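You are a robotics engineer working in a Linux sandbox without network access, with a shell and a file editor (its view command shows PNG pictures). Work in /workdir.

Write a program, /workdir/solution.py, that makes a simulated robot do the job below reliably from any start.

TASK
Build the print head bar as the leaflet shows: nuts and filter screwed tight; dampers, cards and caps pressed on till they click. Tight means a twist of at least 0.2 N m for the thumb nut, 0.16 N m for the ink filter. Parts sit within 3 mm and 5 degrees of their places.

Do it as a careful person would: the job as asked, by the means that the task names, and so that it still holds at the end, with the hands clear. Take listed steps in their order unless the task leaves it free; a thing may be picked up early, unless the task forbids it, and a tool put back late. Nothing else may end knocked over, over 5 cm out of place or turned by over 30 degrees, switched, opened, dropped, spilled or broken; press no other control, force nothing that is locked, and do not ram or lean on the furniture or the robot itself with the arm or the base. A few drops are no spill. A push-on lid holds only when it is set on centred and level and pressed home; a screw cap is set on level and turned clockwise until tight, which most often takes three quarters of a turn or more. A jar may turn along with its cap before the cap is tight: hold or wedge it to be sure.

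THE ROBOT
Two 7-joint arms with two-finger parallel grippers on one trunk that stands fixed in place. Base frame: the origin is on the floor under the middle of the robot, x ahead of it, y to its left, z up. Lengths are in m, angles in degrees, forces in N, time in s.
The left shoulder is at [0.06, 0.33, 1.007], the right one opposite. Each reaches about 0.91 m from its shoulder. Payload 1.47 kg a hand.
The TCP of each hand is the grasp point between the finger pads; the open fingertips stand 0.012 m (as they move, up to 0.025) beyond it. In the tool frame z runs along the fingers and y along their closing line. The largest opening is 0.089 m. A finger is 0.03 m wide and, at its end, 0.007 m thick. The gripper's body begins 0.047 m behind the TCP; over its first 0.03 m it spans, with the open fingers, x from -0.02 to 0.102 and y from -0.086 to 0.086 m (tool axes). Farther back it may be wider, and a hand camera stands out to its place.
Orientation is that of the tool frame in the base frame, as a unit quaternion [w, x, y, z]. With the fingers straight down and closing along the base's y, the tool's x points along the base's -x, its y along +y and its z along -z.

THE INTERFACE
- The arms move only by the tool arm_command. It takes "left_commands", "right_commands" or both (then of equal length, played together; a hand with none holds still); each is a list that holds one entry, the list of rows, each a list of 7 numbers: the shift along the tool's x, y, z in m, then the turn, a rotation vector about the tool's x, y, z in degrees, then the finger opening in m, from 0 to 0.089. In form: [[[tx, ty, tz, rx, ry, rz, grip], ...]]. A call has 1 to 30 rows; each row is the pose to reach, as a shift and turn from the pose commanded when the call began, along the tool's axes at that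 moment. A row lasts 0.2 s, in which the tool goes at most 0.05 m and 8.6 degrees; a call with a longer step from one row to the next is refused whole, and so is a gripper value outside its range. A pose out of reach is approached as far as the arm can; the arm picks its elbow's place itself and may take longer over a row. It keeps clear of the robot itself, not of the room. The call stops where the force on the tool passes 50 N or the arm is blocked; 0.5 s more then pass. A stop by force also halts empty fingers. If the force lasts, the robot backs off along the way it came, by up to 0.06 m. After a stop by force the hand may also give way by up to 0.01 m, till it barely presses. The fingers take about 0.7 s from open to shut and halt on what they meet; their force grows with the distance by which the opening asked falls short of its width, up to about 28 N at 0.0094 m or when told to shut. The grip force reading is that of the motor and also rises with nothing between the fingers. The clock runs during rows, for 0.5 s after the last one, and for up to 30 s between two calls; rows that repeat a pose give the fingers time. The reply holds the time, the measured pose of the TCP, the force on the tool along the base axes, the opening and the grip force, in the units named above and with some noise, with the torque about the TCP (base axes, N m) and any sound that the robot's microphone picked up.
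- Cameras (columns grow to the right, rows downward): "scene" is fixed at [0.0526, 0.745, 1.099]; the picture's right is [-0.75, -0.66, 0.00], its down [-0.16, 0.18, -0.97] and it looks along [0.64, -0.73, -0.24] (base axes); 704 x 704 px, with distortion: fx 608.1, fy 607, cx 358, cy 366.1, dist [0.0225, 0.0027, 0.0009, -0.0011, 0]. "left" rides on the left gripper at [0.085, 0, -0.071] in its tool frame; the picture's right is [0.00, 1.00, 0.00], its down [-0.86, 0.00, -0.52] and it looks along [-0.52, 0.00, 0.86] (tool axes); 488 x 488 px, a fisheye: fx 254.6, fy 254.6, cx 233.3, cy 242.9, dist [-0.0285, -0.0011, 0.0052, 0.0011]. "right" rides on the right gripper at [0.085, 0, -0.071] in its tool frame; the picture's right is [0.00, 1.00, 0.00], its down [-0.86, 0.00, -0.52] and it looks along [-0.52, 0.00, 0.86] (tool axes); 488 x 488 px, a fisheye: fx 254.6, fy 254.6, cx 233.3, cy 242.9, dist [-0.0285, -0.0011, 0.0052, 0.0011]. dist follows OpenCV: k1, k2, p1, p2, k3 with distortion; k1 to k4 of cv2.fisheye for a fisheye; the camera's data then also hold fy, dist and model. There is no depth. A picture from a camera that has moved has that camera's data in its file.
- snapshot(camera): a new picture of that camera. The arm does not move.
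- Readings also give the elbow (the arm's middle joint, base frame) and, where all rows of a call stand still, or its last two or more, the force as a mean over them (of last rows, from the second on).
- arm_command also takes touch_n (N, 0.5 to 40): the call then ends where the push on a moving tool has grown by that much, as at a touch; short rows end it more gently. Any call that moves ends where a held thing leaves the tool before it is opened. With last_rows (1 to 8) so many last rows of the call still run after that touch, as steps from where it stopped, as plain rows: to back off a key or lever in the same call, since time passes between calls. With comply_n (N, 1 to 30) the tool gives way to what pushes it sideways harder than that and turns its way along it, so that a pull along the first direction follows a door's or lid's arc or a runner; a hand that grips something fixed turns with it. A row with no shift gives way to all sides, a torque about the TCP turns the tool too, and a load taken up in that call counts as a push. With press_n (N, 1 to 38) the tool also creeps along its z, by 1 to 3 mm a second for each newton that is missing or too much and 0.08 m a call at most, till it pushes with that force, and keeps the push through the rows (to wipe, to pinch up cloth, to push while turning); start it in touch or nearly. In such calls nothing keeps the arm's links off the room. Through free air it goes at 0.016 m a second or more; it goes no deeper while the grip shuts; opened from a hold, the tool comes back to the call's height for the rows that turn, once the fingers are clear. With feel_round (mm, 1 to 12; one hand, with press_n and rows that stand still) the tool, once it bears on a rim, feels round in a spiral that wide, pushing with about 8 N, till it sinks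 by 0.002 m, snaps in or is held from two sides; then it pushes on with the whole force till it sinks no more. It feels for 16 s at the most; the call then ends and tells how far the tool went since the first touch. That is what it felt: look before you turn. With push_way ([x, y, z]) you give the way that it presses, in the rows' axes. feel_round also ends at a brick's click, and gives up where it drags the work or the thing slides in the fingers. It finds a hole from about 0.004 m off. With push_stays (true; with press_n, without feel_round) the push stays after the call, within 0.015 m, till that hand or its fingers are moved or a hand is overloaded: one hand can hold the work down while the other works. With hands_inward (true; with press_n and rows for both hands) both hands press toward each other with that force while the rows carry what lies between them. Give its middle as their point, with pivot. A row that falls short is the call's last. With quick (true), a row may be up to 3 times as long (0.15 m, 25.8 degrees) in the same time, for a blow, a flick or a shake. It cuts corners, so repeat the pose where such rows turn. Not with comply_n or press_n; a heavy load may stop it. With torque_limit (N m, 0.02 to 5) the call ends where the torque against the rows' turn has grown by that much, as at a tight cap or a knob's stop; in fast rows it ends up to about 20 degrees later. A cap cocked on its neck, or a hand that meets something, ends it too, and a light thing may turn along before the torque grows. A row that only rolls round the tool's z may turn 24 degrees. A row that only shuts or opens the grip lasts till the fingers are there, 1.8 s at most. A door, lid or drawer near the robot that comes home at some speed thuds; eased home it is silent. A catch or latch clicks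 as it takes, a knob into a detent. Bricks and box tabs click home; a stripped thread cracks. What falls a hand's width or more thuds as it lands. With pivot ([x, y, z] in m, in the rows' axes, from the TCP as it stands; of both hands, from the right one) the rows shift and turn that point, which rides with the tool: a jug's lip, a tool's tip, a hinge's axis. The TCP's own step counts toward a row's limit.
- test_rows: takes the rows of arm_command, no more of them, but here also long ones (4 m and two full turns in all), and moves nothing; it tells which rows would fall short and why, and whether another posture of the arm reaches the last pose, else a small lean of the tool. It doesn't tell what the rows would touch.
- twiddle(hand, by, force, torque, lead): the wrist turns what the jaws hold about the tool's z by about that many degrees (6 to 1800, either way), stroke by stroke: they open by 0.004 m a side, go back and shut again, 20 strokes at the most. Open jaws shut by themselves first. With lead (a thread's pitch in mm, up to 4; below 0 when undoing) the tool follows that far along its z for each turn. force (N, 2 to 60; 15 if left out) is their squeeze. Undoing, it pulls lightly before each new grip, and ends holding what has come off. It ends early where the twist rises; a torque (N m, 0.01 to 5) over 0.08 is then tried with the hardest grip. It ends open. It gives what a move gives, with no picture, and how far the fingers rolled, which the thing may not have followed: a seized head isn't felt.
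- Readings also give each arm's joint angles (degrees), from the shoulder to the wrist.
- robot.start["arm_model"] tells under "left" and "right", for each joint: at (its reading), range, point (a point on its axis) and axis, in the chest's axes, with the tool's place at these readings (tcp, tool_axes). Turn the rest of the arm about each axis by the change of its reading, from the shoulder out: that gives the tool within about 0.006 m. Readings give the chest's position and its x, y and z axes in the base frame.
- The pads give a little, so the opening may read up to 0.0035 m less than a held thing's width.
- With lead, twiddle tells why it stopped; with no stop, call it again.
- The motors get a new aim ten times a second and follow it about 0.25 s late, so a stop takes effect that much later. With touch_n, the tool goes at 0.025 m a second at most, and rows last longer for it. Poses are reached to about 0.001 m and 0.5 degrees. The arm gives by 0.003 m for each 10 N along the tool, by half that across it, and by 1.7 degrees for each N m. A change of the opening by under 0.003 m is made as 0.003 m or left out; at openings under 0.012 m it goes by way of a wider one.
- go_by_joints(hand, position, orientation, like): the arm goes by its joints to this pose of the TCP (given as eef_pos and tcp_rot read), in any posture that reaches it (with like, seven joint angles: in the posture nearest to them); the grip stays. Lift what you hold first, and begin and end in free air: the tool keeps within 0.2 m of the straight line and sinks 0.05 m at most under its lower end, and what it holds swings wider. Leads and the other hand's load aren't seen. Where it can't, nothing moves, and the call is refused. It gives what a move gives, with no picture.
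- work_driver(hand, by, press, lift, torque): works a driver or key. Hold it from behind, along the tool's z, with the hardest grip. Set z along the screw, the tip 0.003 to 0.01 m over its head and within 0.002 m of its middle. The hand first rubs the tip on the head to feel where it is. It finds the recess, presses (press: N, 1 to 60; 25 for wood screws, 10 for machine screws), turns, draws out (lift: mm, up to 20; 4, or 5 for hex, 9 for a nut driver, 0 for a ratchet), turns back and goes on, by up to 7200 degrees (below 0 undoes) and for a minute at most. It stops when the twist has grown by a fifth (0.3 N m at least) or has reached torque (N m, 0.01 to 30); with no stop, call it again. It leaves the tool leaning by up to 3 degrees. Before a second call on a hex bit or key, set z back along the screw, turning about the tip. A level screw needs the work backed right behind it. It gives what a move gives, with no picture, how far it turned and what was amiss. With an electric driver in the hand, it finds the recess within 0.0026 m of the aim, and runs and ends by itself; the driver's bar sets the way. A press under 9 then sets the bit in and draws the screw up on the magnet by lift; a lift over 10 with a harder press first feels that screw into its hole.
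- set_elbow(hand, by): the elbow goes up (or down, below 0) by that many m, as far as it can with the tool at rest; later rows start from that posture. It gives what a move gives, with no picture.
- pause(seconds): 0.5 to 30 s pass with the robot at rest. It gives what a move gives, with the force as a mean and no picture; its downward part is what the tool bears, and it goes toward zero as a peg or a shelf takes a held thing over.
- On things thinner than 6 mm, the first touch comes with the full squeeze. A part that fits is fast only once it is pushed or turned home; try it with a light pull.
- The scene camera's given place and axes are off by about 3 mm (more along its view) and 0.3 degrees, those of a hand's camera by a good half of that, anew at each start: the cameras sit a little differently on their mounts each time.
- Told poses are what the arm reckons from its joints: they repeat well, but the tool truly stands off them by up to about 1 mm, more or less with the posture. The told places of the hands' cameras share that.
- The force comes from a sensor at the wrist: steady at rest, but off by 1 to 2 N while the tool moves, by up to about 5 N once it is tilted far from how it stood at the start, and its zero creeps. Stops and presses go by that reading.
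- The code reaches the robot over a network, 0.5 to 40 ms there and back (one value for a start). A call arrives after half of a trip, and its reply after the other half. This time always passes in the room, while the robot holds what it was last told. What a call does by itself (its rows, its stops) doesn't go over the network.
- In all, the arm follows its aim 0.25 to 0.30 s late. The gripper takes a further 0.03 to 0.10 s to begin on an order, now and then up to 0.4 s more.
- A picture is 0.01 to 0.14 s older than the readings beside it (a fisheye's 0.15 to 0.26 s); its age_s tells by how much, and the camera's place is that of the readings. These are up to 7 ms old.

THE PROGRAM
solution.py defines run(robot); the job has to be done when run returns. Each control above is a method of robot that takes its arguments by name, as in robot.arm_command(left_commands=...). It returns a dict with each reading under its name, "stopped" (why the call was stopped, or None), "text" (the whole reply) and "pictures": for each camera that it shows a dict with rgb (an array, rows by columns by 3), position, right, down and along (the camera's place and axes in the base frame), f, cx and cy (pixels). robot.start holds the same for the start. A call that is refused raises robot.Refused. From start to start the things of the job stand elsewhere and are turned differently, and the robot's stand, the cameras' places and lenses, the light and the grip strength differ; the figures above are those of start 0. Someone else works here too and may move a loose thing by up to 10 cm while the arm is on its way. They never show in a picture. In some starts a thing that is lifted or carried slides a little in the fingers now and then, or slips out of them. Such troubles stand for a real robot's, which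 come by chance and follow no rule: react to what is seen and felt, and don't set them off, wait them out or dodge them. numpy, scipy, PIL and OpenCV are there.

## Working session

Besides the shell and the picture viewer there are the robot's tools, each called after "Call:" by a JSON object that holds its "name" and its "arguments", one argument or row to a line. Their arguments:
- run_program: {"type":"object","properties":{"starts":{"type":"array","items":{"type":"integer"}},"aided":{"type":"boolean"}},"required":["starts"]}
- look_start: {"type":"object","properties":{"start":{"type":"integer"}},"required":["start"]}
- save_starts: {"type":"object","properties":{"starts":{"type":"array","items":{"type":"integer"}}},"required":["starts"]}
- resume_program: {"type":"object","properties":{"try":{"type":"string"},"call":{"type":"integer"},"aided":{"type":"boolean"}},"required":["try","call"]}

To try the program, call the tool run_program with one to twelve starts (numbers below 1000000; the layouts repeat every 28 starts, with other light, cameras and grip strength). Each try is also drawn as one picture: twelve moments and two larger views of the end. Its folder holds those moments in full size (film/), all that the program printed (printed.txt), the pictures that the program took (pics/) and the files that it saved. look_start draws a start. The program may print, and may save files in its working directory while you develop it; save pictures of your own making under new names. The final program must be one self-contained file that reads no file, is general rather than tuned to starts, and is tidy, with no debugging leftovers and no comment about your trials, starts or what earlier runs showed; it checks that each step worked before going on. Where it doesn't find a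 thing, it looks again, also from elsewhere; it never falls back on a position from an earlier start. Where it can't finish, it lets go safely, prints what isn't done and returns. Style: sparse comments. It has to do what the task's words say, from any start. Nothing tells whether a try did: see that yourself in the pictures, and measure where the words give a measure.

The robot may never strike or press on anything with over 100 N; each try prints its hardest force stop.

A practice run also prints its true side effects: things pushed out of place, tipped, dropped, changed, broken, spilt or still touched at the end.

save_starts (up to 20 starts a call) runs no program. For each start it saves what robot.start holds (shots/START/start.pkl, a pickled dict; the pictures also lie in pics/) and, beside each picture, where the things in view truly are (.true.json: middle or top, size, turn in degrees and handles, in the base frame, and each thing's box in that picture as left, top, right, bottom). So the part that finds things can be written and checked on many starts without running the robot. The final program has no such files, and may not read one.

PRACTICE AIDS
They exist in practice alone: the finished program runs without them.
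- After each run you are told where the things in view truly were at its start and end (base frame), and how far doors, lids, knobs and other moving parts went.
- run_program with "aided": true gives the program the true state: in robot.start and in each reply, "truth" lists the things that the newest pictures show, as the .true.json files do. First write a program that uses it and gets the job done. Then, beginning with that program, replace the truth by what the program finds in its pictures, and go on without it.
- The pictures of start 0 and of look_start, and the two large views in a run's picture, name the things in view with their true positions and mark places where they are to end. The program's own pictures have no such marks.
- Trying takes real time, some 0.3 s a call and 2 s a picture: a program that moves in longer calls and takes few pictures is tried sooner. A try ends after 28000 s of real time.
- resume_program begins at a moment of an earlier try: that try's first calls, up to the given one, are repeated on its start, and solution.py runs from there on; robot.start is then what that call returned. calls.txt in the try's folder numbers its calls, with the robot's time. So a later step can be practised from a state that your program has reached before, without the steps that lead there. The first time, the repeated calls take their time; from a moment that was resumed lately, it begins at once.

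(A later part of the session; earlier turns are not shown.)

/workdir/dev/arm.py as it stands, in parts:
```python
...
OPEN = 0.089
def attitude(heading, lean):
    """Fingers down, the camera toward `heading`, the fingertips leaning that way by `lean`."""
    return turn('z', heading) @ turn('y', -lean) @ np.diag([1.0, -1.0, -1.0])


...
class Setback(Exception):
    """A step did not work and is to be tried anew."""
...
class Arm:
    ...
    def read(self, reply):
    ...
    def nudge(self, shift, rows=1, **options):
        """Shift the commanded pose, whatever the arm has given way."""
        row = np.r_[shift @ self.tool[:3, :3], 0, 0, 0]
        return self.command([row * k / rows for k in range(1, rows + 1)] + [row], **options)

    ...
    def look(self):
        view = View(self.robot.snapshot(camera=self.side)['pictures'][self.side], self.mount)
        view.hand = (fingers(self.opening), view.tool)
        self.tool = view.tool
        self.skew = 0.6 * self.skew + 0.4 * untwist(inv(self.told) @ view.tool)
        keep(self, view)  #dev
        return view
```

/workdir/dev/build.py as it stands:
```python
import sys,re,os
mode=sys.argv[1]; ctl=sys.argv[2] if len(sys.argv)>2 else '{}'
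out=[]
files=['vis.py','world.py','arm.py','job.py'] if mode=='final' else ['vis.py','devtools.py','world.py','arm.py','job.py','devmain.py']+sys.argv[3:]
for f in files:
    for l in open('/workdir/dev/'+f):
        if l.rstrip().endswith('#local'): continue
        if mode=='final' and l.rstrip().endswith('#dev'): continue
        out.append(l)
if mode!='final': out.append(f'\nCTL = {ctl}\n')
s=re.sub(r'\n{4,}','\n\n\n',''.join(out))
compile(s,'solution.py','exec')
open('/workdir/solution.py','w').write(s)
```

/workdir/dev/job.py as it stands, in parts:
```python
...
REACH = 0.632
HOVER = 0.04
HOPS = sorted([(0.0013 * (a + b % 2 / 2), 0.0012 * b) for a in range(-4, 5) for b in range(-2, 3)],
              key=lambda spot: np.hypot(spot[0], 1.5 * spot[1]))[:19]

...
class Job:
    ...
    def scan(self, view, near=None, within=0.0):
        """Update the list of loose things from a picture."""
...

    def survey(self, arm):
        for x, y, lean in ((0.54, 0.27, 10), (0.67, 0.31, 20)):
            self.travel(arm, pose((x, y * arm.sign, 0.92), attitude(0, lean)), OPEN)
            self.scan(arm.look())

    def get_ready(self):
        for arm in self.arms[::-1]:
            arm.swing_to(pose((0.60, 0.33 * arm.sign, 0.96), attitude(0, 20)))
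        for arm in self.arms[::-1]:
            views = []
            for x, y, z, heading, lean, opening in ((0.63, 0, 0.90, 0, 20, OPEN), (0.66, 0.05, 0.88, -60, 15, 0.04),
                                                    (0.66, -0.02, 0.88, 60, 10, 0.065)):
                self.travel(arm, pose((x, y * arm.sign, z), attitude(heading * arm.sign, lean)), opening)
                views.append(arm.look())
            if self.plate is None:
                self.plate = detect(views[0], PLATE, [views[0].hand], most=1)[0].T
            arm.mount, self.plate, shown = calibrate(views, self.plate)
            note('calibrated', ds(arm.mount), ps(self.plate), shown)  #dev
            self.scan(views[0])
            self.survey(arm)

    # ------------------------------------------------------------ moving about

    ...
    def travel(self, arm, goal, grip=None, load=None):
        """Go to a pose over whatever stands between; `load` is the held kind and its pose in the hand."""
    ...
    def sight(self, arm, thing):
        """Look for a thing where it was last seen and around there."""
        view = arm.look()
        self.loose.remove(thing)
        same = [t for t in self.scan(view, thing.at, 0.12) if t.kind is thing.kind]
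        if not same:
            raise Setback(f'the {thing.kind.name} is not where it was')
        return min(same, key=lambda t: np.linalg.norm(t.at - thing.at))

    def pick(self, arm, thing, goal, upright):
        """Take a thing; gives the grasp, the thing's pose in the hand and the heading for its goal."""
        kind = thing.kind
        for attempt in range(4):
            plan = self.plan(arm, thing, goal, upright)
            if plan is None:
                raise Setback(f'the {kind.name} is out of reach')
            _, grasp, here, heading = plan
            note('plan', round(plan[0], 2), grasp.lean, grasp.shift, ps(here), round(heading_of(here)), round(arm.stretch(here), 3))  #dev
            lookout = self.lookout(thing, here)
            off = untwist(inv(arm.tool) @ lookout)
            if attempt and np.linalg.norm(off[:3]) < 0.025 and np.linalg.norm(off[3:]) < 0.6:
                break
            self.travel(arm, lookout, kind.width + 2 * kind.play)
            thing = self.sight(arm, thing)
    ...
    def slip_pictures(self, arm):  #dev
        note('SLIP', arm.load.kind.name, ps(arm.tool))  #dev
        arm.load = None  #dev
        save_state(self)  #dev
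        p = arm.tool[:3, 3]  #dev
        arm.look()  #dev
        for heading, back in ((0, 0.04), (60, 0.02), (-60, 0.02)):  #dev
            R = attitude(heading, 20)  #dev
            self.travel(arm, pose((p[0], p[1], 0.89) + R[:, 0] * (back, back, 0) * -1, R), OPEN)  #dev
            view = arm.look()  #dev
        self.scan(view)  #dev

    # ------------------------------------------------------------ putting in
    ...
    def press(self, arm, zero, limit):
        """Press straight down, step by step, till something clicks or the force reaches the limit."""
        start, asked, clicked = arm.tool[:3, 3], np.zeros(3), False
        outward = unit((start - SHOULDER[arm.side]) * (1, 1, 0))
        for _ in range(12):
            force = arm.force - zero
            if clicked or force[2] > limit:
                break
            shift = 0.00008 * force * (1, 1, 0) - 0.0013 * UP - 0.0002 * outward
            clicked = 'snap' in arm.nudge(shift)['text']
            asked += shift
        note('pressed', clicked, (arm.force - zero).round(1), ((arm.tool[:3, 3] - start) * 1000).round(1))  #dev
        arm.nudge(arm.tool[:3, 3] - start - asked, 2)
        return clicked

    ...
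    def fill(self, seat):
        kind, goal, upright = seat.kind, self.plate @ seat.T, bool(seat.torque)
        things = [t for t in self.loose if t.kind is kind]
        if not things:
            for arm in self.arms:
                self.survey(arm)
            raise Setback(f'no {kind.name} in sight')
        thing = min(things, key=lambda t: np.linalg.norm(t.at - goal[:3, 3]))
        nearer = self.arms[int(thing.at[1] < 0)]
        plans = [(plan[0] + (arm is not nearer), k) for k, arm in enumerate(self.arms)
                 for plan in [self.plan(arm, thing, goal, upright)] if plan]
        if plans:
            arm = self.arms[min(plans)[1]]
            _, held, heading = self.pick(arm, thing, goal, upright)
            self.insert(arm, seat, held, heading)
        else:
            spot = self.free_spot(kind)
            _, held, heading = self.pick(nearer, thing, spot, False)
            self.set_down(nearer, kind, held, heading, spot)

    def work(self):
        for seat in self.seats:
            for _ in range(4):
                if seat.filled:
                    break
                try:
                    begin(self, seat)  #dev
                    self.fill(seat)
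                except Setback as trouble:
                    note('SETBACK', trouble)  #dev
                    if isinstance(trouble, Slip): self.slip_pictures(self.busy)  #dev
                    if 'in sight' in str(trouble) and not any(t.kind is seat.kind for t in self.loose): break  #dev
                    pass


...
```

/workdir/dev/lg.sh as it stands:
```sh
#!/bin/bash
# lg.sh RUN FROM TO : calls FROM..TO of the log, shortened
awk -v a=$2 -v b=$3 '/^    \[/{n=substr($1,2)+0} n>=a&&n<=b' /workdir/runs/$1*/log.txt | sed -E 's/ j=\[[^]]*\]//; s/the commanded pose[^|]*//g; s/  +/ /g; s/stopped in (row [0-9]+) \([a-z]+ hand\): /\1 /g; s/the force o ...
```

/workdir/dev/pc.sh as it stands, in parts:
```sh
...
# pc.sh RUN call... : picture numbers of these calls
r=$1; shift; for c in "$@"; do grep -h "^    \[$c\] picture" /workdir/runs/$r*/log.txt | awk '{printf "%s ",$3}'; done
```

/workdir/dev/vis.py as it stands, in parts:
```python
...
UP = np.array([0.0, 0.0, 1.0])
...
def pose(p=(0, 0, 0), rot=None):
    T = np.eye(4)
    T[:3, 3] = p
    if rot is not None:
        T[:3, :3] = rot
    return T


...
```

```bash
cd /workdir/dev; ./lg.sh 016_start2 168 250 220 | grep -v picture
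```

```text
 [168] t=288.5 l p=[690.4 116. 837.2] F=[ 0.3 0.7 -0.2] M=[-0.12, 0.04, 0.03] w=24.9 g=23.3 
plate [-0.23 1. 0.12] [-0. -0. 0.1] 0.88
 STATE 169
 [170] t=289.4 l p=[690.2 117.5 834.2] F=[ 0.3 0.3 -0.2] M=[-0.06, 0.04, 0.02] w=24.9 g=23.1 
 [171] t=291.3 l p=[690.2 116.9 827.6] F=[ 0.2 -0.2 0. ] M=[-0.13, 0.03, 0.01] w=24.9 g=23.4 row 7 TOUCH; 
hop 0.0 0.0 height 7.4 at [-0.1 -0.1]
ENTERED True
 [172] t=292.3 l p=[690.2 116.9 827.6] F=[-0.5 0.2 2.2] M=[-0.07, 0.08, 0.01] w=24.9 g=22.7 
 [173] t=354.9 l p=[689.9 118.6 825.2] F=[0.4 0.4 0.5] M=[-0.07, 0.06, 0.02] w=38.0 g=0.0 fingers rolled: 1090.0 | strokes: 7
screwed 5.0
 [174] t=415.2 l p=[690.1 118.5 823.1] F=[0.2 0.6 0.7] M=[-0.11, 0.02, 0.03] w=38.0 g=0.2 fingers rolled: 900.0 | strokes: 6
screwed 2.9
 [175] t=448.5 l p=[689.2 117.2 823.1] F=[0.2 0.4 0.6] M=[-0.07, 0.04, 0.03] w=38.3 g=0.0 the twist at the wrist rose to the torque asked for fingers rolled: 183.0 | strokes: 4 | stopped: the twist at the wrist rose to t
screwed 2.9
final height 2.9
 [177] t=450.3 l p=[689.3 117.3 858.5] F=[0.4 0.6 0.7] M=[-0.11, 0.07, 0.02] w=38.3 g=0.1 
 [178] t=451.3 l p=[689.6 116.7 858.2] F=[0.7 0.4 0.6] M=[-0.07, 0.09, 0.03] w=38.3 g=0.1 
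==== seat 6 thumb nut t=451.3
 STATE 179
plan 0.0 0 0 [526.6 350.8 781.7] yaw -180.0 tilt 0.0 0 0.39
 [180] t=454.1 l p=[460.9 351. 851.6] F=[0.4 0.5 0.7] M=[-0.09, 0.07, 0.03] w=38.3 g=0.1 
 [181] t=455.2 l p=[462.5 351. 838.3] F=[0.2 0.5 0.9] M=[-0.09, 0.03, 0.03] w=38.3 g=0.0 
 scan: thumb nut [526.7 351.8] -0 q0.96; ink damper [521. 284.3] -0 q0.95; ink damper [582.6 421.8] 0 q0.88
plan 0.0 0 0 [526.7 351.8 781.7] yaw -180.0 tilt 0.0 0 0.39
 [183] t=458.0 l p=[526.7 352.2 806.2] F=[0.4 0.5 0.8] M=[-0.09, 0.06, 0.03] w=38.3 g=0.1 
 [184] t=460.6 l p=[526.6 351.8 781.8] F=[0.4 0.3 0.8] M=[-0.06, 0.06, 0.03] w=38.3 g=0.0 
tool off [-0.14 -0.06 -0.17] [-0. 0.1 -0. ]
 [185] t=461.6 l p=[526.6 351.9 781.7] F=[0.3 0.6 0.8] M=[-0.09, 0.06, 0.03] w=25.2 g=22.7 
 [186] t=463.4 l p=[526.7 351. 801.5] F=[0.4 0.7 0.2] M=[-0.12, 0.07, 0.02] w=25.2 g=22.8 
 [188] t=464.7 l p=[526.4 351.2 850. ] F=[0.2 0.4 0. ] M=[-0.08, 0.03, 0.03] w=25.2 g=22.9 
 [189] t=467.3 l p=[549.5 -0.2 849. ] F=[ 0.6 0.5 -0.2] M=[-0.1, 0.09, 0.03] w=25.2 g=22.5 
 [190] t=469.1 l p=[549.8 0.7 790.3] F=[0.4 0.5 0.2] M=[-0.1, 0.06, 0.03] w=25.2 g=23.1 
 [191] t=471.7 l p=[550.8 -0. 781.7] F=[0.3 0.5 2.6] M=[-0.1, 0.04, 0.03] w=25.2 g=22.7 
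 [192] t=472.7 l p=[550.8 -0.1 779.7] F=[0. 0.6 0.7] M=[-0.1, 0.01, 0.03] w=39.1 g=0.1 
 [193] t=474.4 l p=[550.4 0.2 814.8] F=[0.3 0.6 0.6] M=[-0.11, 0.04, 0.03] w=39.1 g=0.0 
==== seat 6 thumb nut t=474.4
 STATE 193
plan 0.0 0 0 [550. 0. 781.7] yaw -180.0 tilt 0.0 0 0.51
 [194] t=475.5 l p=[550. 0.5 839.7] F=[0.3 0.6 0.4] M=[-0.1, 0.05, 0.02] w=39.1 g=0.1 
 [195] t=478.5 l p=[580.2 400. 961. ] F=[0.6 0.6 0.9] M=[-0.1, 0.12, 0.01] w=39.1 g=0.0 
 [196] t=481.6 r p=[483.9 -0.7 839.3] F=[ 0.4 -0.2 -0.1] M=[0.04, 0.06, 0.01] w=38.3 g=0.1 
 [197] t=482.6 r p=[485.6 -0.4 838.2] F=[ 0.2 -0.8 0.3] M=[0.13, 0.03, 0.0] w=38.3 g=0.0 
 scan: thumb nut [551.4 0.6] -0 q0.95
plan 0.0 0 0 [551.4 0.6 781.7] yaw -180.0 tilt 0.0 0 0.51
 [199] t=485.5 r p=[550.8 1.4 805.8] F=[ 0.2 -0.5 0.1] M=[0.09, 0.03, 0.01] w=38.3 g=0.1 
 [200] t=488.1 r p=[551.1 0.2 781.8] F=[ 0.2 -0.6 0.3] M=[0.1, 0.04, 0.01] w=38.3 g=0.0 
tool off [-0.34 0.43 -0.11] [0.2 0.1 0.2]
 [201] t=489.2 r p=[551.1 0.2 781.8] F=[ 0.2 -0.3 0.5] M=[0.05, 0.03, 0.01] w=0.0 g=18.6 
 [202] t=490.4 r p=[551.1 0.2 781.8] F=[ 0.3 -0.5 0.3] M=[0.08, 0.04, 0.01] w=38.9 g=0.0 
 [203] t=492.0 r p=[551.6 0.8 822. ] F=[ 0.5 -0.5 0. ] M=[0.08, 0.08, 0.01] w=38.9 g=0.1 
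SETBACK the jaws missed the thumb nut
==== seat 6 thumb nut t=492.0
 STATE 203
plan 0.0 0 0 [551.4 0.6 781.7] yaw -180.0 tilt 0.0 0 0.51
 [204] t=492.9 r p=[551.7 0.6 840. ] F=[ 0.6 -0.7 0.2] M=[0.12, 0.08, 0.01] w=38.9 g=0.1 
 [205] t=494.1 r p=[485.8 1. 839.5] F=[ 0.6 -0.4 0.1] M=[0.07, 0.1, 0.0] w=38.9 g=0.1 
 [206] t=495.0 r p=[487.1 0.2 838.4] F=[ 0.6 -0.7 0.3] M=[0.12, 0.09, 0.01] w=38.9 g=0.0 
 scan: 
SETBACK the thumb nut is not where it was
==== seat 6 thumb nut t=495.0
 STATE 207
 [208] t=498.5 r p=[ 580.3 -400. 959. ] F=[ 0.4 -0.7 -0.1] M=[0.12, 0.05, 0.03] w=38.9 g=0.1 
 [209] t=500.1 l p=[539.9 269.6 918.6] F=[0.2 0.7 1.1] M=[-0.11, 0.07, 0.01] w=88.4 g=0.0 
 scan: ink damper [706. 163.8] 0 q0.96; ink damper [521.9 283.4] 0 q0.94; ink damper [605.7 199.9] 0 q0.94; ink damper [584.1 421.3] -0 q0.89
 [211] t=502.7 l p=[670.6 311. 920.7] F=[-0.1 0.3 1.2] M=[-0.06, 0.04, 0.01] w=88.4 g=0.1 
 scan: ink damper [605.7 201. ] 0 q0.88; ink damper [522.4 284.5] 0 q0.81
 [213] t=505.4 l p=[579.5 399.4 959.7] F=[0.1 0.5 1.2] M=[-0.09, 0.06, 0.0] w=88.4 g=0.1 
 [214] t=507.0 r p=[ 539.7 -269.6 920. ] F=[ 0.6 -0.7 -0.1] M=[0.12, 0.09, 0.03] w=88.4 g=0.0 
 scan: blue cap [ 631.4 -395.3] -0 q1.00; level sensor [ 530.5 -338.7] 0 q0.96; ink heater [ 534. -283.2] 0 q0.95; red cap [ 679. -184.7] 0 q0.94; ink filter [ 632.6 -238.5] 0 q0.78; driver card [ 712. -266.7] 31 q0.62; 
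 [216] t=509.9 r p=[ 670.8 -310.6 919.9] F=[ 0.4 -0.4 0.2] M=[0.08, 0.06, 0.02] w=88.4 g=0.1 
 scan: ink heater [ 536.2 -283.9] -0 q1.00; blue cap [ 631.9 -396. ] 0 q0.99; ink filter [ 634.3 -239.3] -0 q0.95; level sensor [ 530.9 -339.5] 0 q0.93; red cap [ 680.7 -185.6] 0 q0.91; driver card [ 711.9 -266.4] 32 q0.
SETBACK no thumb nut in sight
==== seat 7 ink damper t=509.9
 STATE 217
plan 2.06 15 -0.00 [707.9 165.6 772. ] yaw -135.0 tilt 15.0 45 0.56
 [218] t=513.5 r p=[ 579.1 -399.3 959.2] F=[ 0.1 -0.7 0.1] M=[0.12, 0.04, 0.03] w=88.4 g=0.0 
 [219] t=516.0 l p=[676.3 132.5 852.9] F=[0. 0.3 1.2] M=[-0.09, 0.03, 0.01] w=30.4 g=0.0 
 [220] t=517.2 l p=[674.8 133.5 838.1] F=[0.4 0.2 1.4] M=[-0.09, 0.1, 0.03] w=30.4 g=0.1 
 scan: ink damper [707.1 164.9] -0 q0.97; ink damper [607.1 200.6] -0 q0.82
plan 2.03 15 -0.00 [709.4 166.2 772. ] yaw -150.0 tilt 15.0 30 0.55
 [222] t=519.8 l p=[709.9 166.6 800.4] F=[0.2 0.2 1.7] M=[-0.08, 0.08, 0.02] w=30.4 g=0.0 
 [223] t=522.6 l p=[709.5 165.5 772.4] F=[0.3 0.4 1.5] M=[-0.1, 0.09, 0.02] w=30.4 g=0.1 
tool off [-0.08 0.7 -0.53] [-0.1 0.3 -0. ]
 [224] t=523.8 l p=[709.5 165.5 772.3] F=[0.3 0.2 1.2] M=[-0.06, 0.08, 0.03] w=15.7 g=22.9 
 [225] t=525.6 l p=[709.5 165.9 792.1] F=[0.1 0. 1.1] M=[-0.05, 0.05, 0.02] w=15.7 g=22.9 
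 [227] t=527.0 l p=[709. 166.1 852.2] F=[0.3 0.1 1.3] M=[-0.07, 0.09, 0.01] w=15.7 g=22.9 
 [228] t=529.0 l p=[708.6 -23. 853.4] F=[0.2 0.5 1.1] M=[-0.09, 0.07, 0.0] w=15.7 g=23.1 
 [229] t=530.2 l p=[709.2 -22.4 836.7] F=[0.2 0.4 1.2] M=[-0.09, 0.08, 0.01] w=15.7 g=22.6 
plate [ 0.53 -0.29 -0.35] [-0. 0. -0.] 0.87
 STATE 230
 [231] t=531.1 l p=[709. -23.2 833.8] F=[0.2 0.3 1.1] M=[-0.06, 0.06, 0.02] w=15.7 g=23.0 
 [232] t=534.2 l p=[710.2 -23. 825.7] F=[0. 0.5 1.9] M=[-0.09, 0.06, 0.0] w=15.7 g=23.0 row 12 TOUCH; 
hop 0.0 0.0 height 1.7 at [0.4 0.4]
ENTERED True
 [233] t=535.2 l p=[710.3 -23. 825.6] F=[0.4 0.6 3.1] M=[-0.08, 0.11, 0.01] w=15.7 g=22.8 
 [234] t=536.2 l p=[710.3 -23. 825.6] F=[-1.2 1.4 5.7] M=[-0.06, 0.13, 0.01] w=15.7 g=22.3 
 [235] t=537.2 l p=[710.2 -23. 825.5] F=[0.4 0.3 6.4] M=[-0.05, 0.12, 0.02] w=15.7 g=23.3 
 [236] t=538.2 l p=[710.1 -23. 825.5] F=[-0.5 0.8 7.5] M=[-0.06, 0.11, 0.01] w=15.7 g=23.1 
 [237] t=539.2 l p=[710.2 -23. 825.5] F=[-1.1 1.3 8.9] M=[-0.06, 0.14, 0.0] w=15.7 g=23.1 
 [238] t=540.2 l p=[710.2 -23. 825.5] F=[-2. 1.9 10.7] M=[-0.02, 0.18, 0.01] w=15.7 g=23.0 
 [239] t=541.2 l p=[710.1 -23. 825.5] F=[-1.1 1.2 11.5] M=[-0.08, 0.12, 0.0] w=15.7 g=22.9 
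 [240] t=542.2 l p=[710.1 -23. 825.4] F=[-1.4 1.5 12.6] M=[-0.08, 0.16, 0.0] w=15.7 g=22.7 
 [241] t=543.2 l p=[710.1 -23. 825.4] F=[-2.8 2.1 14.9] M=[0.0, 0.22, 0.01] w=15.7 g=23.6 
 [242] t=544.2 l p=[710. -22.9 825.4] F=[-1.6 1.5 15.3] M=[-0.08, 0.17, 0.0] w=15.7 g=23.3 
 [243] t=545.2 l p=[710. -22.9 825.3] F=[-2.7 2.1 16.9] M=[-0.06, 0.23, 0.0] w=15.7 g=22.9 
 [244] t=546.2 l p=[709.7 -22.9 824.3] F=[-0.3 0.6 15.9] M=[-0.05, 0.19, 0.02] w=15.7 g=22.5 heard: snap
pressed True [-0.5 0.2 14.7] [-0.5 0.1 -1.4]
 [245] t=547.4 l p=[710.1 -23.1 824.3] F=[0. 0.7 3.4] M=[-0.13, 0.02, 0.02] w=15.7 g=22.5 
final height 0.3
 [247] t=548.6 l p=[710. -23. 824.] F=[0.2 0.5 1.2] M=[-0.09, 0.07, 0.01] w=22.0 g=0.0 
 [248] t=550.4 l p=[710. -22.5 858.7] F=[0.1 0.4 1. ] M=[-0.07, 0.04, 0.0] w=22.0 g=0.1 
==== seat 8 ink damper t=550.4
 STATE 249
```

```bash
cd /workdir/dev; python3 - <<'E'
s=open('job.py').read()
a=s.index('    def survey(self'); b=s.index('    def get_ready')
s=s[:a]+'''    def overlook(self, x, y, arm=None):
        """A picture from high over a place on the bench."""
        arm = arm or (self.busy if abs(y) < 0.06 else self.arms[int(y < 0)])
        lean = np.interp(x, (0.6, 0.75), (10, 20))
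        self.travel(arm, pose((np.clip(x - 0.065, 0.48, 0.70), y, 0.92), attitude(0, lean)), OPEN)
        return arm.look()

    def missing(self, kind):
        return sum(s.kind is kind and not s.filled for s in self.seats) - sum(t.kind is kind for t in self.loose)

    def search(self, kind, near):
        """Look over the bench, beginning at `near`, till no part of this kind is missing."""
        for x, y in [near[:2]] + sorted(SURVEY, key=lambda spot: np.linalg.norm(spot - near[:2])):
            if self.missing(kind) <= 0:
                break
            self.scan(self.overlook(x, y))

'''+s[b:]
s=s.replace("            self.survey(arm)\n\n    # ---","            for x, y in SURVEY[:2]:\n                self.scan(self.overlook(x, y * arm.sign))\n\n    # ---")
s=s.replace("HOVER = 0.04\n","HOVER = 0.04\nSURVEY = (0.6, 0.27), (0.735, 0.31), (0.6, -0.27), (0.735, -0.31), (0.56, 0), (0.57, 0.43), (0.57, -0.43)\n")
s=s.replace('''        if not things:
            for arm in self.arms:
                self.survey(arm)
            raise''','''        if not things:
            self.search(kind, goal[:3, 3])
            raise''')
s=s.replace('''        if not same:
            raise Setback(f'the {thing.kind.name} is not where it was')''','''        if not same:
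            self.search(thing.kind, thing.at)
            raise Setback(f'the {thing.kind.name} is not where it was')''')
s=s.replace("shift = 0.00008 * force * (1, 1, 0) - 0.0013 * UP - 0.0002 * outward","shift = 0.00012 * force * (1, 1, 0) - 0.003 * UP - 0.0002 * outward")
s=s.replace("clicked = 'snap' in arm.nudge(shift)['text']","clicked = 'snap' in arm.nudge(shift, 2)['text']")
s=s.replace("arm.nudge(arm.tool[:3, 3] - start - asked, 2)","arm.nudge(arm.tool[:3, 3] - start - asked, 4)")
s=s.replace("            for _ in range(4):\n                if seat.filled:","            for _ in range(6):\n                if seat.filled:")
s=s.replace("        self.scan(view)  #dev\n","        self.scan(view)  #dev\n")
open('job.py','w').write(s)
E
python3 build.py dev "dict()"
```

```text
(no output)
```

Call:
{"name": "run_program", "arguments": {
  "starts": [4,5,6,7,9,10,11,12]
}}

```text
start 4: the program ran to its end; ended at 1484 s after 841 calls; force stops 0; side effects: none; picture: runs/017_start4/film.png
truly, at the start (base frame, m): print head middle [0.773, 0.398, 0.768], turned -98.0 degrees; print head middle [0.764, 0.332, 0.768], turned -98.0 degrees; print head middle [0.755, 0.267, 0.768], turned -98.0 degrees; print head middle [0.746, 0.202, 0.768], turned -98.0 degrees; clamp bridge middle [0.558, 0.092, 0.757], turned -82.0 degrees; ink heater middle [0.557, -0.23, 0.768], turned -114.0 degrees; level sensor middle [0.535, -0.282, 0.766], turned -114.0 degrees; ink damper middle [0.595, 0.376, 0.752], turned -68.0 degrees; ink damper middle [0.529, 0.258, 0.752], turned -70.0 degrees; ink damper middle [0.679, 0.275, 0.752], turned -85.0 degrees; ink damper middle [0.654, 0.201, 0.752], turned -113.0 degrees; thumb nut middle [0.534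, 0.363, 0.755], turned -103.0 degrees; thumb nut middle [0.551, 0.306, 0.755], turned -115.0 degrees; driver card middle [0.808, -0.253, 0.77], turned -109.0 degrees; driver card middle [0.792, -0.298, 0.77], turned -109.0 degrees; driver card middle [0.776, -0.343, 0.77], turned -109.0 degrees
truly, at the end (base frame, m): print head middle [0.673, 0.022, 0.776], turned -90.0 degrees; print head middle [0.673, -0.066, 0.776], turned -90.0 degrees; print head middle [0.707, 0.066, 0.776], turned -90.0 degrees; print head middle [0.707, -0.022, 0.776], turned -90.0 degrees; clamp bridge middle [0.69, 0.0, 0.789], turned -90.0 degrees; ink heater middle [0.632, 0.035, 0.79], turned -114.0 degrees; level sensor middle [0.632, -0.005, 0.788], turned -114.0 degrees; ink damper middle [0.673, 0.022, 0.805], turned -68.0 degrees; ink damper middle [0.673, -0.066, 0.805], turned -77.0 degrees; ink damper middle [0.707, 0.066, 0.805], turned -84.0 degrees; ink damper middle [0.707, -0.022, 0.805], turned -113.0 degrees; thumb nut middle [0.69, -0.118, 0.795], turned -123.0 degrees; thumb nut middle [0.69, 0.118, 0.795], turned -135.0 degrees; driver card middle [0.743, -0.022, 0.797], turned -90.0 degrees; driver card middle [0.74, 0.065, 0.783], turned -90.0 degrees; driver card middle [0.743, -0.067, 0.798], turned -90.0 degrees

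start 5: the program ran to its end; ended at 1346 s after 682 calls; force stops 0; side effects: none; picture: runs/017_start5/film.png
truly, at the start (base frame, m): print head middle [0.772, 0.389, 0.768], turned -92.0 degrees; print head middle [0.771, 0.323, 0.768], turned -92.0 degrees; print head middle [0.769, 0.257, 0.768], turned -92.0 degrees; print head middle [0.767, 0.191, 0.768], turned -92.0 degrees; clamp bridge middle [0.574, -0.007, 0.757], turned -93.0 degrees; ink heater middle [0.531, -0.279, 0.768], turned -97.0 degrees; level sensor middle [0.524, -0.334, 0.766], turned -97.0 degrees; ink damper middle [0.634, 0.402, 0.752], turned -60.0 degrees; ink damper middle [0.52, 0.262, 0.752], turned -98.0 degrees; ink damper middle [0.707, 0.24, 0.752], turned -91.0 degrees; ink damper middle [0.639, 0.27, 0.752], turned -105.0 degrees; thumb nut middle [0.518, 0.327, 0.755], turned -104.0 degrees; thumb nut middle [0.576, 0.287, 0.755], turned -67.0 degrees; driver card middle [0.772, -0.187, 0.77], turned -105.0 degrees; driver card middle [0.76, -0.233, 0.77], turned -105.0 degrees; driver card middle [0.747, -0.28, 0.77], turned -105.0 degrees
truly, at the end (base frame, m): print head middle [0.672, 0.022, 0.776], turned -90.0 degrees; print head middle [0.672, -0.067, 0.776], turned -90.0 degrees; print head middle [0.708, 0.066, 0.776], turned -90.0 degrees; print head middle [0.708, -0.022, 0.776], turned -90.0 degrees; clamp bridge middle [0.713, -0.075, 0.792], turned -64.0 degrees; ink heater middle [0.631, 0.035, 0.79], turned -98.0 degrees; level sensor middle [0.632, -0.005, 0.788], turned -98.0 degrees; ink damper middle [0.672, 0.022, 0.805], turned -60.0 degrees; ink damper middle [0.672, -0.067, 0.805], turned -99.0 degrees;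 ink damper middle [0.727, 0.007, 0.777], turned 5.0 degrees; ink damper middle [0.708, 0.066, 0.805], turned -105.0 degrees; thumb nut middle [0.69, -0.118, 0.795], turned -136.0 degrees; thumb nut middle [0.69, 0.118, 0.795], turned -67.0 degrees; driver card middle [0.829, -0.003, 0.746], turned 66.0 degrees; driver card middle [0.743, 0.022, 0.795], turned -89.0 degrees; driver card middle [0.746, -0.276, 0.77], turned -106.0 degrees

start 6: the program ran to its end; ended at 1381 s after 705 calls; force stops 0; side effects: none; picture: runs/017_start6/film.png
truly, at the start (base frame, m): print head middle [0.701, 0.429, 0.768], turned -74.0 degrees; print head middle [0.719, 0.365, 0.768], turned -74.0 degrees; print head middle [0.738, 0.302, 0.768], turned -74.0 degrees; print head middle [0.756, 0.238, 0.768], turned -74.0 degrees; clamp bridge middle [0.55, -0.006, 0.757], turned -94.0 degrees; ink heater middle [0.555, -0.198, 0.768], turned -84.0 degrees; level sensor middle [0.561, -0.253, 0.766], turned -84.0 degrees; ink damper middle [0.592, 0.419, 0.752], turned -104.0 degrees; ink damper middle [0.621, 0.322, 0.752], turned -93.0 degrees; ink damper middle [0.591, 0.194, 0.752], turned -67.0 degrees; ink damper middle [0.641, 0.24, 0.752], turned -105.0 degrees; thumb nut middle [0.549, 0.3, 0.755], turned -108.0 degrees; thumb nut middle [0.516, 0.171, 0.755], turned -95.0 degrees; driver card middle [0.747, -0.213, 0.77], turned -63.0 degrees; driver card middle [0.769, -0.256, 0.77], turned -63.0 degrees; driver card middle [0.791, -0.298, 0.77], turned -63.0 degrees
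truly, at the end (base frame, m): print head middle [0.673, 0.021, 0.776], turned -90.0 degrees; print head middle [0.672, -0.066, 0.776], turned -90.0 degrees; print head middle [0.707, 0.066, 0.776], turned -90.0 degrees; print head middle [0.708, -0.022, 0.776], turned -90.0 degrees; clamp bridge middle [0.689, -0.012, 0.797], turned -90.0 degrees; ink heater middle [0.632, 0.035, 0.79], turned -84.0 degrees; level sensor middle [0.632, -0.005, 0.788], turned -83.0 degrees; ink damper middle [0.673, 0.021, 0.805], turned -104.0 degrees; ink damper middle [0.672, -0.066, 0.806], turned -96.0 degrees; ink damper middle [0.708, -0.022, 0.805], turned -67.0 degrees; ink damper middle [0.707, 0.066, 0.805], turned -105.0 degrees; thumb nut middle [0.693, -0.119, 0.81], turned -70.0 degrees; thumb nut middle [0.689, 0.118, 0.795], turned -54.0 degrees; driver card middle [0.743, 0.066, 0.795], turned -89.0 degrees; driver card middle [0.743, 0.022, 0.795], turned -90.0 degrees; driver card middle [0.743, -0.022, 0.795], turned -90.0 degrees

start 7: the program ran to its end; ended at 1221 s after 596 calls; force stops 0; side effects: none; picture: runs/017_start7/film.png
truly, at the start (base frame, m): print head middle [0.744, 0.38, 0.768], turned -82.0 degrees; print head middle [0.754, 0.315, 0.768], turned -82.0 degrees; print head middle [0.763, 0.25, 0.768], turned -82.0 degrees; print head middle [0.773, 0.184, 0.768], turned -82.0 degrees; clamp bridge middle [0.561, -0.056, 0.757], turned -103.0 degrees; ink heater middle [0.581, -0.289, 0.768], turned -90.0 degrees; level sensor middle [0.581, -0.345, 0.766], turned -90.0 degrees; ink damper middle [0.609, 0.372, 0.752], turned -72.0 degrees; ink damper middle [0.689, 0.242, 0.752], turned -105.0 degrees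; ink damper middle [0.573, 0.253, 0.752], turned -108.0 degrees; ink damper middle [0.545, 0.215, 0.752], turned -113.0 degrees; thumb nut middle [0.533, 0.304, 0.755], turned -119.0 degrees; thumb nut middle [0.587, 0.171, 0.755], turned -126.0 degrees; driver card middle [0.77, -0.211, 0.77], turned -90.0 degrees; driver card middle [0.77, -0.259, 0.77], turned -90.0 degrees; driver card middle [0.771, -0.307, 0.77], turned -90.0 degrees
truly, at the end (base frame, m): print head middle [0.673, 0.022, 0.776], turned -90.0 degrees; print head middle [0.673, -0.067, 0.776], turned -90.0 degrees; print head middle [0.707, 0.066, 0.776], turned -90.0 degrees; print head middle [0.707, -0.023, 0.776], turned -90.0 degrees; clamp bridge middle [0.69, 0.0, 0.789], turned -90.0 degrees; ink heater middle [0.632, 0.035, 0.79], turned -90.0 degrees; level sensor middle [0.632, -0.005, 0.788], turned -89.0 degrees; ink damper middle [0.673, 0.022, 0.805], turned -72.0 degrees; ink damper middle [0.707, -0.023, 0.805], turned -105.0 degrees; ink damper middle [0.673, -0.067, 0.805], turned -107.0 degrees; ink damper middle [0.707, 0.066, 0.805], turned -113.0 degrees; thumb nut middle [0.69, -0.118, 0.795], turned -144.0 degrees; thumb nut middle [0.69, 0.118, 0.795], turned -149.0 degrees; driver card middle [0.743, 0.066, 0.795], turned -90.0 degrees; driver card middle [0.745, 0.024, 0.8], turned -89.0 degrees; driver card middle [0.743, -0.022, 0.795], turned -90.0 degrees

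start 9: the program ran to its end; ended at 1909 s after 1438 calls; force stops 0; side effects: none; picture: runs/017_start9/film.png
truly, at the start (base frame, m): print head middle [0.715, 0.433, 0.768], turned -73.0 degrees; print head middle [0.733, 0.369, 0.768], turned -73.0 degrees; print head middle [0.752, 0.306, 0.768], turned -73.0 degrees; print head middle [0.771, 0.243, 0.768], turned -73.0 degrees; clamp bridge middle [0.549, 0.09, 0.757], turned -92.0 degrees; ink heater middle [0.568, -0.174, 0.768], turned -81.0 degrees; level sensor middle [0.576, -0.23, 0.766], turned -81.0 degrees; ink damper middle [0.559, 0.32, 0.752], turned -83.0 degrees; ink damper middle [0.633, 0.371, 0.752], turned -96.0 degrees; ink damper middle [0.628, 0.272, 0.752], turned -78.0 degrees; ink damper middle [0.583, 0.251, 0.752], turned -115.0 degrees; thumb nut middle [0.583, 0.371, 0.755], turned -121.0 degrees; thumb nut middle [0.638, 0.176, 0.755], turned -70.0 degrees; driver card middle [0.765, -0.219, 0.77], turned -69.0 degrees; driver card middle [0.782, -0.263, 0.77], turned -69.0 degrees; driver card middle [0.799, -0.308, 0.77], turned -69.0 degrees
truly, at the end (base frame, m): print head middle [0.673, 0.022, 0.776], turned -90.0 degrees; print head middle [0.672, -0.067, 0.776], turned -90.0 degrees; print head middle [0.708, 0.066, 0.776], turned -90.0 degrees; print head middle [0.708, -0.023, 0.776], turned -90.0 degrees; clamp bridge middle [0.691, 0.006, 0.804], turned -90.0 degrees; ink heater middle [0.568, -0.174, 0.768], turned -81.0 degrees; level sensor middle [0.576, -0.23, 0.766], turned -81.0 degrees; ink damper middle [0.656, -0.015, 0.78], turned -75.0 degrees; ink damper middle [0.673, 0.022, 0.805], turned -97.0 degrees; ink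 damper middle [0.708, 0.066, 0.805], turned -78.0 degrees; ink damper middle [0.71, -0.011, 0.804], turned -117.0 degrees; thumb nut middle [0.689, -0.119, 0.81], turned 83.0 degrees; thumb nut middle [0.72, 0.214, 0.755], turned 4.0 degrees; driver card middle [0.765, -0.219, 0.77], turned -69.0 degrees; driver card middle [0.782, -0.263, 0.77], turned -69.0 degrees; driver card middle [0.799, -0.308, 0.77], turned -69.0 degrees

start 10: the program ran to its end; ended at 1354 s after 733 calls; force stops 0; side effects: none; picture: runs/017_start10/film.png
truly, at the start (base frame, m): print head middle [0.758, 0.392, 0.768], turned -76.0 degrees; print head middle [0.774, 0.328, 0.768], turned -76.0 degrees; print head middle [0.791, 0.264, 0.768], turned -76.0 degrees; print head middle [0.807, 0.2, 0.768], turned -76.0 degrees; clamp bridge middle [0.531, 0.006, 0.757], turned -88.0 degrees; ink heater middle [0.529, -0.272, 0.768], turned -64.0 degrees; level sensor middle [0.553, -0.322, 0.766], turned -64.0 degrees; ink damper middle [0.566, 0.374, 0.752], turned -57.0 degrees; ink damper middle [0.535, 0.264, 0.752], turned -74.0 degrees; ink damper middle [0.691, 0.175, 0.752], turned -96.0 degrees; ink damper middle [0.599, 0.226, 0.752], turned -55.0 degrees; thumb nut middle [0.691, 0.248, 0.755], turned -74.0 degrees; thumb nut middle [0.587, 0.315, 0.755], turned -85.0 degrees; driver card middle [0.789, -0.207, 0.77], turned -100.0 degrees; driver card middle [0.781, -0.254, 0.77], turned -100.0 degrees; driver card middle [0.773, -0.302, 0.77], turned -100.0 degrees
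truly, at the end (base frame, m): print head middle [0.673, 0.022, 0.776], turned -90.0 degrees; print head middle [0.672, -0.066, 0.776], turned -90.0 degrees; print head middle [0.707, 0.066, 0.776], turned -90.0 degrees; print head middle [0.708, -0.022, 0.776], turned -90.0 degrees; clamp bridge middle [0.69, 0.009, 0.804], turned -90.0 degrees; ink heater middle [0.632, 0.035, 0.79], turned -65.0 degrees; level sensor middle [0.632, -0.005, 0.788], turned -64.0 degrees; ink damper middle [0.566, 0.374, 0.752], turned -57.0 degrees; ink damper middle [0.673, 0.022, 0.805], turned -74.0 degrees; ink damper middle [0.672, -0.066, 0.805], turned -97.0 degrees; ink damper middle [0.707, 0.066, 0.805], turned -55.0 degrees; thumb nut middle [0.691, 0.248, 0.755], turned -74.0 degrees; thumb nut middle [0.799, 0.109, 0.752], turned 103.0 degrees; driver card middle [0.785, -0.044, 0.746], turned -172.0 degrees; driver card middle [0.781, -0.255, 0.77], turned -100.0 degrees; driver card middle [0.773, -0.302, 0.77], turned -100.0 degrees

start 11: the program ran to its end; ended at 1199 s after 569 calls; force stops 0; side effects: none; picture: runs/017_start11/film.png
truly, at the start (base frame, m): print head middle [0.715, 0.437, 0.768], turned -83.0 degrees; print head middle [0.723, 0.371, 0.768], turned -83.0 degrees; print head middle [0.731, 0.306, 0.768], turned -83.0 degrees; print head middle [0.739, 0.24, 0.768], turned -83.0 degrees; clamp bridge middle [0.539, 0.09, 0.757], turned -80.0 degrees; ink heater middle [0.53, -0.277, 0.768], turned -71.0 degrees; level sensor middle [0.548, -0.33, 0.766], turned -71.0 degrees; ink damper middle [0.558, 0.402, 0.752], turned -126.0 degrees; ink damper middle [0.636, 0.334, 0.752], turned -111.0 degrees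; ink damper middle [0.628, 0.162, 0.752], turned -59.0 degrees; ink damper middle [0.661, 0.202, 0.752], turned -71.0 degrees; thumb nut middle [0.567, 0.342, 0.755], turned -75.0 degrees; thumb nut middle [0.568, 0.271, 0.755], turned -94.0 degrees; driver card middle [0.804, -0.245, 0.77], turned -101.0 degrees; driver card middle [0.794, -0.292, 0.77], turned -101.0 degrees; driver card middle [0.785, -0.34, 0.77], turned -101.0 degrees
truly, at the end (base frame, m): print head middle [0.672, 0.021, 0.776], turned -90.0 degrees; print head middle [0.672, -0.067, 0.776], turned -90.0 degrees; print head middle [0.707, 0.066, 0.776], turned -90.0 degrees; print head middle [0.707, -0.022, 0.776], turned -90.0 degrees; clamp bridge middle [0.69, -0.001, 0.789], turned -90.0 degrees; ink heater middle [0.631, 0.035, 0.79], turned -71.0 degrees; level sensor middle [0.631, -0.005, 0.788], turned -71.0 degrees; ink damper middle [0.672, 0.021, 0.805], turned -125.0 degrees; ink damper middle [0.672, -0.067, 0.805], turned -111.0 degrees; ink damper middle [0.707, -0.022, 0.805], turned -119.0 degrees; ink damper middle [0.707, 0.066, 0.805], turned -70.0 degrees; thumb nut middle [0.69, -0.118, 0.795], turned -95.0 degrees; thumb nut middle [0.689, 0.118, 0.795], turned -113.0 degrees; driver card middle [0.742, 0.066, 0.795], turned -90.0 degrees; driver card middle [0.743, -0.022, 0.795], turned -90.0 degrees; driver card middle [0.784, -0.339, 0.77], turned -101.0 degrees

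start 12: the program ran to its end; ended at 1239 s after 632 calls; force stops 0; side effects: none; picture: runs/017_start12/film.png
truly, at the start (base frame, m): print head middle [0.7, 0.394, 0.768], turned -88.0 degrees; print head middle [0.702, 0.328, 0.768], turned -88.0 degrees; print head middle [0.705, 0.262, 0.768], turned -88.0 degrees; print head middle [0.707, 0.196, 0.768], turned -88.0 degrees; clamp bridge middle [0.558, 0.094, 0.757], turned -100.0 degrees; ink heater middle [0.543, -0.27, 0.768], turned -97.0 degrees; level sensor middle [0.537, -0.325, 0.766], turned -97.0 degrees; ink damper middle [0.611, 0.426, 0.752], turned -108.0 degrees; ink damper middle [0.638, 0.372, 0.752], turned -87.0 degrees; ink damper middle [0.643, 0.171, 0.752], turned -77.0 degrees; ink damper middle [0.615, 0.208, 0.752], turned -94.0 degrees; thumb nut middle [0.591, 0.337, 0.755], turned -75.0 degrees; thumb nut middle [0.564, 0.283, 0.755], turned -66.0 degrees; driver card middle [0.714, -0.233, 0.77], turned -93.0 degrees; driver card middle [0.712, -0.281, 0.77], turned -93.0 degrees; driver card middle [0.709, -0.329, 0.77], turned -93.0 degrees
truly, at the end (base frame, m): print head middle [0.672, 0.021, 0.776], turned -90.0 degrees; print head middle [0.673, -0.067, 0.776], turned -90.0 degrees; print head middle [0.708, 0.066, 0.776], turned -90.0 degrees; print head middle [0.707, -0.022, 0.776], turned -90.0 degrees; clamp bridge middle [0.69, 0.0, 0.789], turned -90.0 degrees; ink heater middle [0.632, 0.035, 0.79], turned -96.0 degrees; level sensor middle [0.632, -0.005, 0.788], turned -97.0 degrees; ink damper middle [0.672, 0.021, 0.805], turned -108.0 degrees; ink damper middle [0.673, -0.067, 0.805], turned -86.0 degrees; ink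 damper middle [0.707, -0.022, 0.805], turned -77.0 degrees; ink damper middle [0.708, 0.066, 0.805], turned -93.0 degrees; thumb nut middle [0.69, -0.118, 0.795], turned -99.0 degrees; thumb nut middle [0.69, 0.118, 0.795], turned -90.0 degrees; driver card middle [0.743, 0.066, 0.795], turned -89.0 degrees; driver card middle [0.743, 0.022, 0.795], turned -90.0 degrees; driver card middle [0.743, -0.022, 0.795], turned -90.0 degrees
```

```bash
cd /workdir/dev; cat > sm.py <<'E'
# sm.py RUN [seatfrom seatto]: one line per seat attempt
import sys,glob,re
for d in sorted(glob.glob(f'/workdir/runs/{sys.argv[1]}*')):
    print('#',d.split('/')[-1]); line=''; call=0; side=''; out=[]
    for l in open(d+'/log.txt'):
        m=re.match(r'    \[(\d+)\]( t=\S+ (.))?',l)
        if m:
            call=int(m[1]); side=m[3] or side
            if 'thud' in l: line+=' THUD'
            if 'out of reach' in l: line+=' REACH'
            if 'fingers rolled' in l: line+=' tw'+re.search(r'rolled: (\S+)\.0',l)[1]+('T' if 'rose to the torque' in l else '')
            continue
        if l.startswith('===='):
            out.append(line); w=l.split(); line=f'{w[2]:>2} {w[-2][:4]} c{call}'
        elif l.startswith('hop'): line+=' '+l.split()[4]
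        elif l.startswith('plan'): w=l.split(); line=re.sub(r' P\S*$','',line)+f' P{w[1]}/{w[2]}/{float(w[3])*1000:.0f}'
        elif l.startswith('pressed'): w=re.findall(r'-?\d+\.\d*',l); line+=f" {'snap' if 'True' in l else 'NOSNAP'}{float(w[2]):.0f}N"
        elif l.startswith('final height'): line+=f' {side}={l.split()[-1]}'
        elif l.startswith('SETBACK'): line+=f' [{l[8:].strip()} c{call}]'
        elif l.startswith('Traceback'): line+=' CRASH'
        elif l.startswith('! '): line+=' {'+l[2:].strip()+'}'
    out.append(line)
    lo,hi=(int(sys.argv[2]),int(sys.argv[3])) if len(sys.argv)>2 else (0,99)
    print('\n'.join(o[:260] for o in out if o.strip() and (not o.split()[0].isdigit() or lo<=int(o.split()[0])<=hi)))
E
python3 sm.py 017 0 6
```

```text
# 017_start10
 0 head c23 P2.06/15/0 -0.2 l=-0.2
 1 head c41 P1.84/10/0 -0.5 l=-0.5
 2 head c60 P1.71/10/0 -0.3 l=-0.3
 3 head c79 P0.0/0/0 12.1 -0.2 l=-0.2
 4 brid c101 P0.1/5/0 15.4 15.1 15.2 15.3 15.1 20.2 20.2 15.4 15.3 15.2 15.2 15.4 15.3 15.2 19.7 20.1 15.2 15.2 15.2 15.3 l=15.3
 5 nut c176 P0.0/0/0 [the thumb nut is not where it was c190]
 5 nut c190 P0.0/0/0 [the thumb nut is not where it was c202]
 5 nut c202 P0.0/0/0 15.8 15.9 15.9 15.9 15.7 15.7 15.9 15.9 tw1090 tw900 tw900 tw900 tw900 l=10.9
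 6 nut c256 [no thumb nut in sight c270]
 6 nut c270 P0.0/0/0 [the thumb nut is not where it was c279]
 6 nut c279 P0.0/0/0 [the thumb nut is not where it was c288]
 6 nut c288 P0.0/0/0 [the thumb nut is not where it was c297]
 6 nut c297 P0.0/0/0 [the thumb nut is not where it was c306]
 6 nut c306 P0.0/0/0 [the thumb nut is not where it was c316]
# 017_start11
 0 head c23 P1.86/10/0 12.0 0.3 l=0.3
 1 head c44 P1.76/0/0 0.7 l=0.7
 2 head c63 P1.84/10/0 0.8 l=0.8
 3 head c82 P0.0/0/0 0.9 l=0.9
 4 brid c101 P0.2/10/0 0.1 l=0.1
 5 nut c120 P0.0/0/0 7.4 tw1090 tw900 tw200T l=3.6
 6 nut c142 P0.0/0/0
 6 nut c156 P0.0/0/0 7.3 tw1050 tw900 tw237T r=3.8
# 017_start12
 0 head c23 P2.03/10/0 12.6 -0.2 l=-0.2
 1 head c44 P1.72/0/0 -0.4 l=-0.4
 2 head c63 P2.18/10/0 14.1 0.3 l=0.3
 3 head c85 P0.0/0/0 12.6 0.2 l=0.2
 4 brid c107 P0.1/5/0 -0.2 l=-0.2
 5 nut c126 P0.0/0/0 6.7 tw1090 tw900 tw183T l=1.6
 6 nut c148 P0.0/0/0 [the thumb nut is not where it was c160]
 6 nut c160 P0.0/0/0 [the thumb nut is not where it was c172]
 6 nut c172 P0.0/0/0 [the thumb nut is not where it was c183]
 6 nut c183 P0.0/0/0 [the thumb nut is not where it was c195]
 6 nut c195 P0.0/0/0
 6 nut c209 P0.0/0/0 6.8 tw1050 tw900 tw218T r=1.3
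# 017_start4
 0 head c23 P2.11/10/0 12.0 0.1 l=0.1
 1 head c44 P1.94/0/0 0.1 l=0.1
 2 head c63 P2.09/10/0 12.3 -0.1 l=-0.1
 3 head c85 P0.1/5/0 0.0 l=0.0
 4 brid c104 P0.2/10/0 19.8 14.8 -0.2 l=-0.2
 5 nut c129 P0.0/0/0 6.9 tw1090 tw900 tw189T l=2.3
 6 nut c151 P0.0/0/0
 6 nut c165 P0.0/0/0 8.3 tw1050 tw900 tw238T r=1.5
# 017_start5
 0 head c23 P1.86/10/0 1.5 l=1.5
 1 head c41 P1.77/5/0 4.4 4.3 4.5 4.5 4.5 4.6 4.2 4.6 4.8 4.4 4.5 7.5 13.9 4.6 4.5 4.4 4.5 5.8 6.6 4.4 l=4.4
 2 head c116 P1.76/10/0 14.6 0.8 l=0.8
 3 head c138 P0.1/5/0 0.9 l=0.9
 4 brid c157 P0.2/10/0 [the clamp bridge slipped out of the fingers c169]
 4 brid c176 [no clamp bridge in sight c198]
 5 nut c198 P0.0/0/0 7.6 tw1090 tw900 tw132T l=3.1
 6 nut c221 P0.0/0/0
 6 nut c235 P0.0/0/0 7.4 tw1060 tw890 tw257T r=3.6
# 017_start6
 0 head c23 P2.22/10/0 13.6 0.6 l=0.6
 1 head c44 P1.92/0/0 14.1 1.0 l=1.0
 2 head c66 P2.33/10/0 1.4 l=1.4
 3 head c85 P0.0/0/0 0.7 l=0.7
 4 brid c104 P0.1/5/0 15.3 20.4 15.4 15.5 15.3 15.2 15.2 7.6 11.1 7.5 7.5 12.0 11.2 19.8 22.2 20.2 7.6 14.5 10.7 8.4 r=8.4
 5 nut c180 P0.0/0/0 7.4 tw1090 tw900 tw119T l=2.4
 6 nut c203 P0.0/0/0
 6 nut c217 P0.0/0/0 17.2 16.8 17.1 17.2 16.9 17.2 17.0 17.1 tw1050 tw900 tw540 tw0 tw0 r=29.0
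# 017_start7
 0 head c23 P1.77/10/0 -0.0 l=-0.0
 1 head c41 P1.96/5/0 12.1 -0.3 l=-0.3
 2 head c63 P1.85/10/0 -0.6 l=-0.6
 3 head c82 P0.0/0/0 -0.1 l=-0.1
 4 brid c101 P0.2/10/0 0.0 r=0.0
 5 nut c121 P0.0/0/0 7.0 tw1090 tw900 tw183T l=-2.0
 6 nut c144 P0.0/0/0
 6 nut c158 P0.0/0/0 6.9 tw1050 tw900 tw232T r=4.4
# 017_start9
 0 head c23 P1.64/10/0 13.6 0.4 l=0.4
 1 head c44 P1.6/0/0 12.9 0.2 l=0.2
 2 head c66 P1.87/10/0 12.1 -0.4 l=-0.4
 3 head c88 P0.0/0/0 0.1 l=0.1
 4 brid c107 P0.2/10/0 15.0 15.1 15.0 15.0 14.9 15.1 20.1 15.1 15.0 15.3 19.8 14.9 15.1 19.9 20.1 15.0 15.1 15.1 19.8 15.0 l=15.0
 5 nut c182 P0.0/0/0 15.9 15.8 16.1 16.2 16.0 15.8 16.0 15.9 tw1090 tw900 tw900 tw540 tw0 l=11.4
 6 nut c226 P0.0/0/0
 6 nut c240 P0.0/0/0 15.8 15.9 15.9 15.8 16.0 15.9 15.7 16.0 tw1050 tw900 tw1080 tw900 tw900 r=18.8 REACH
```

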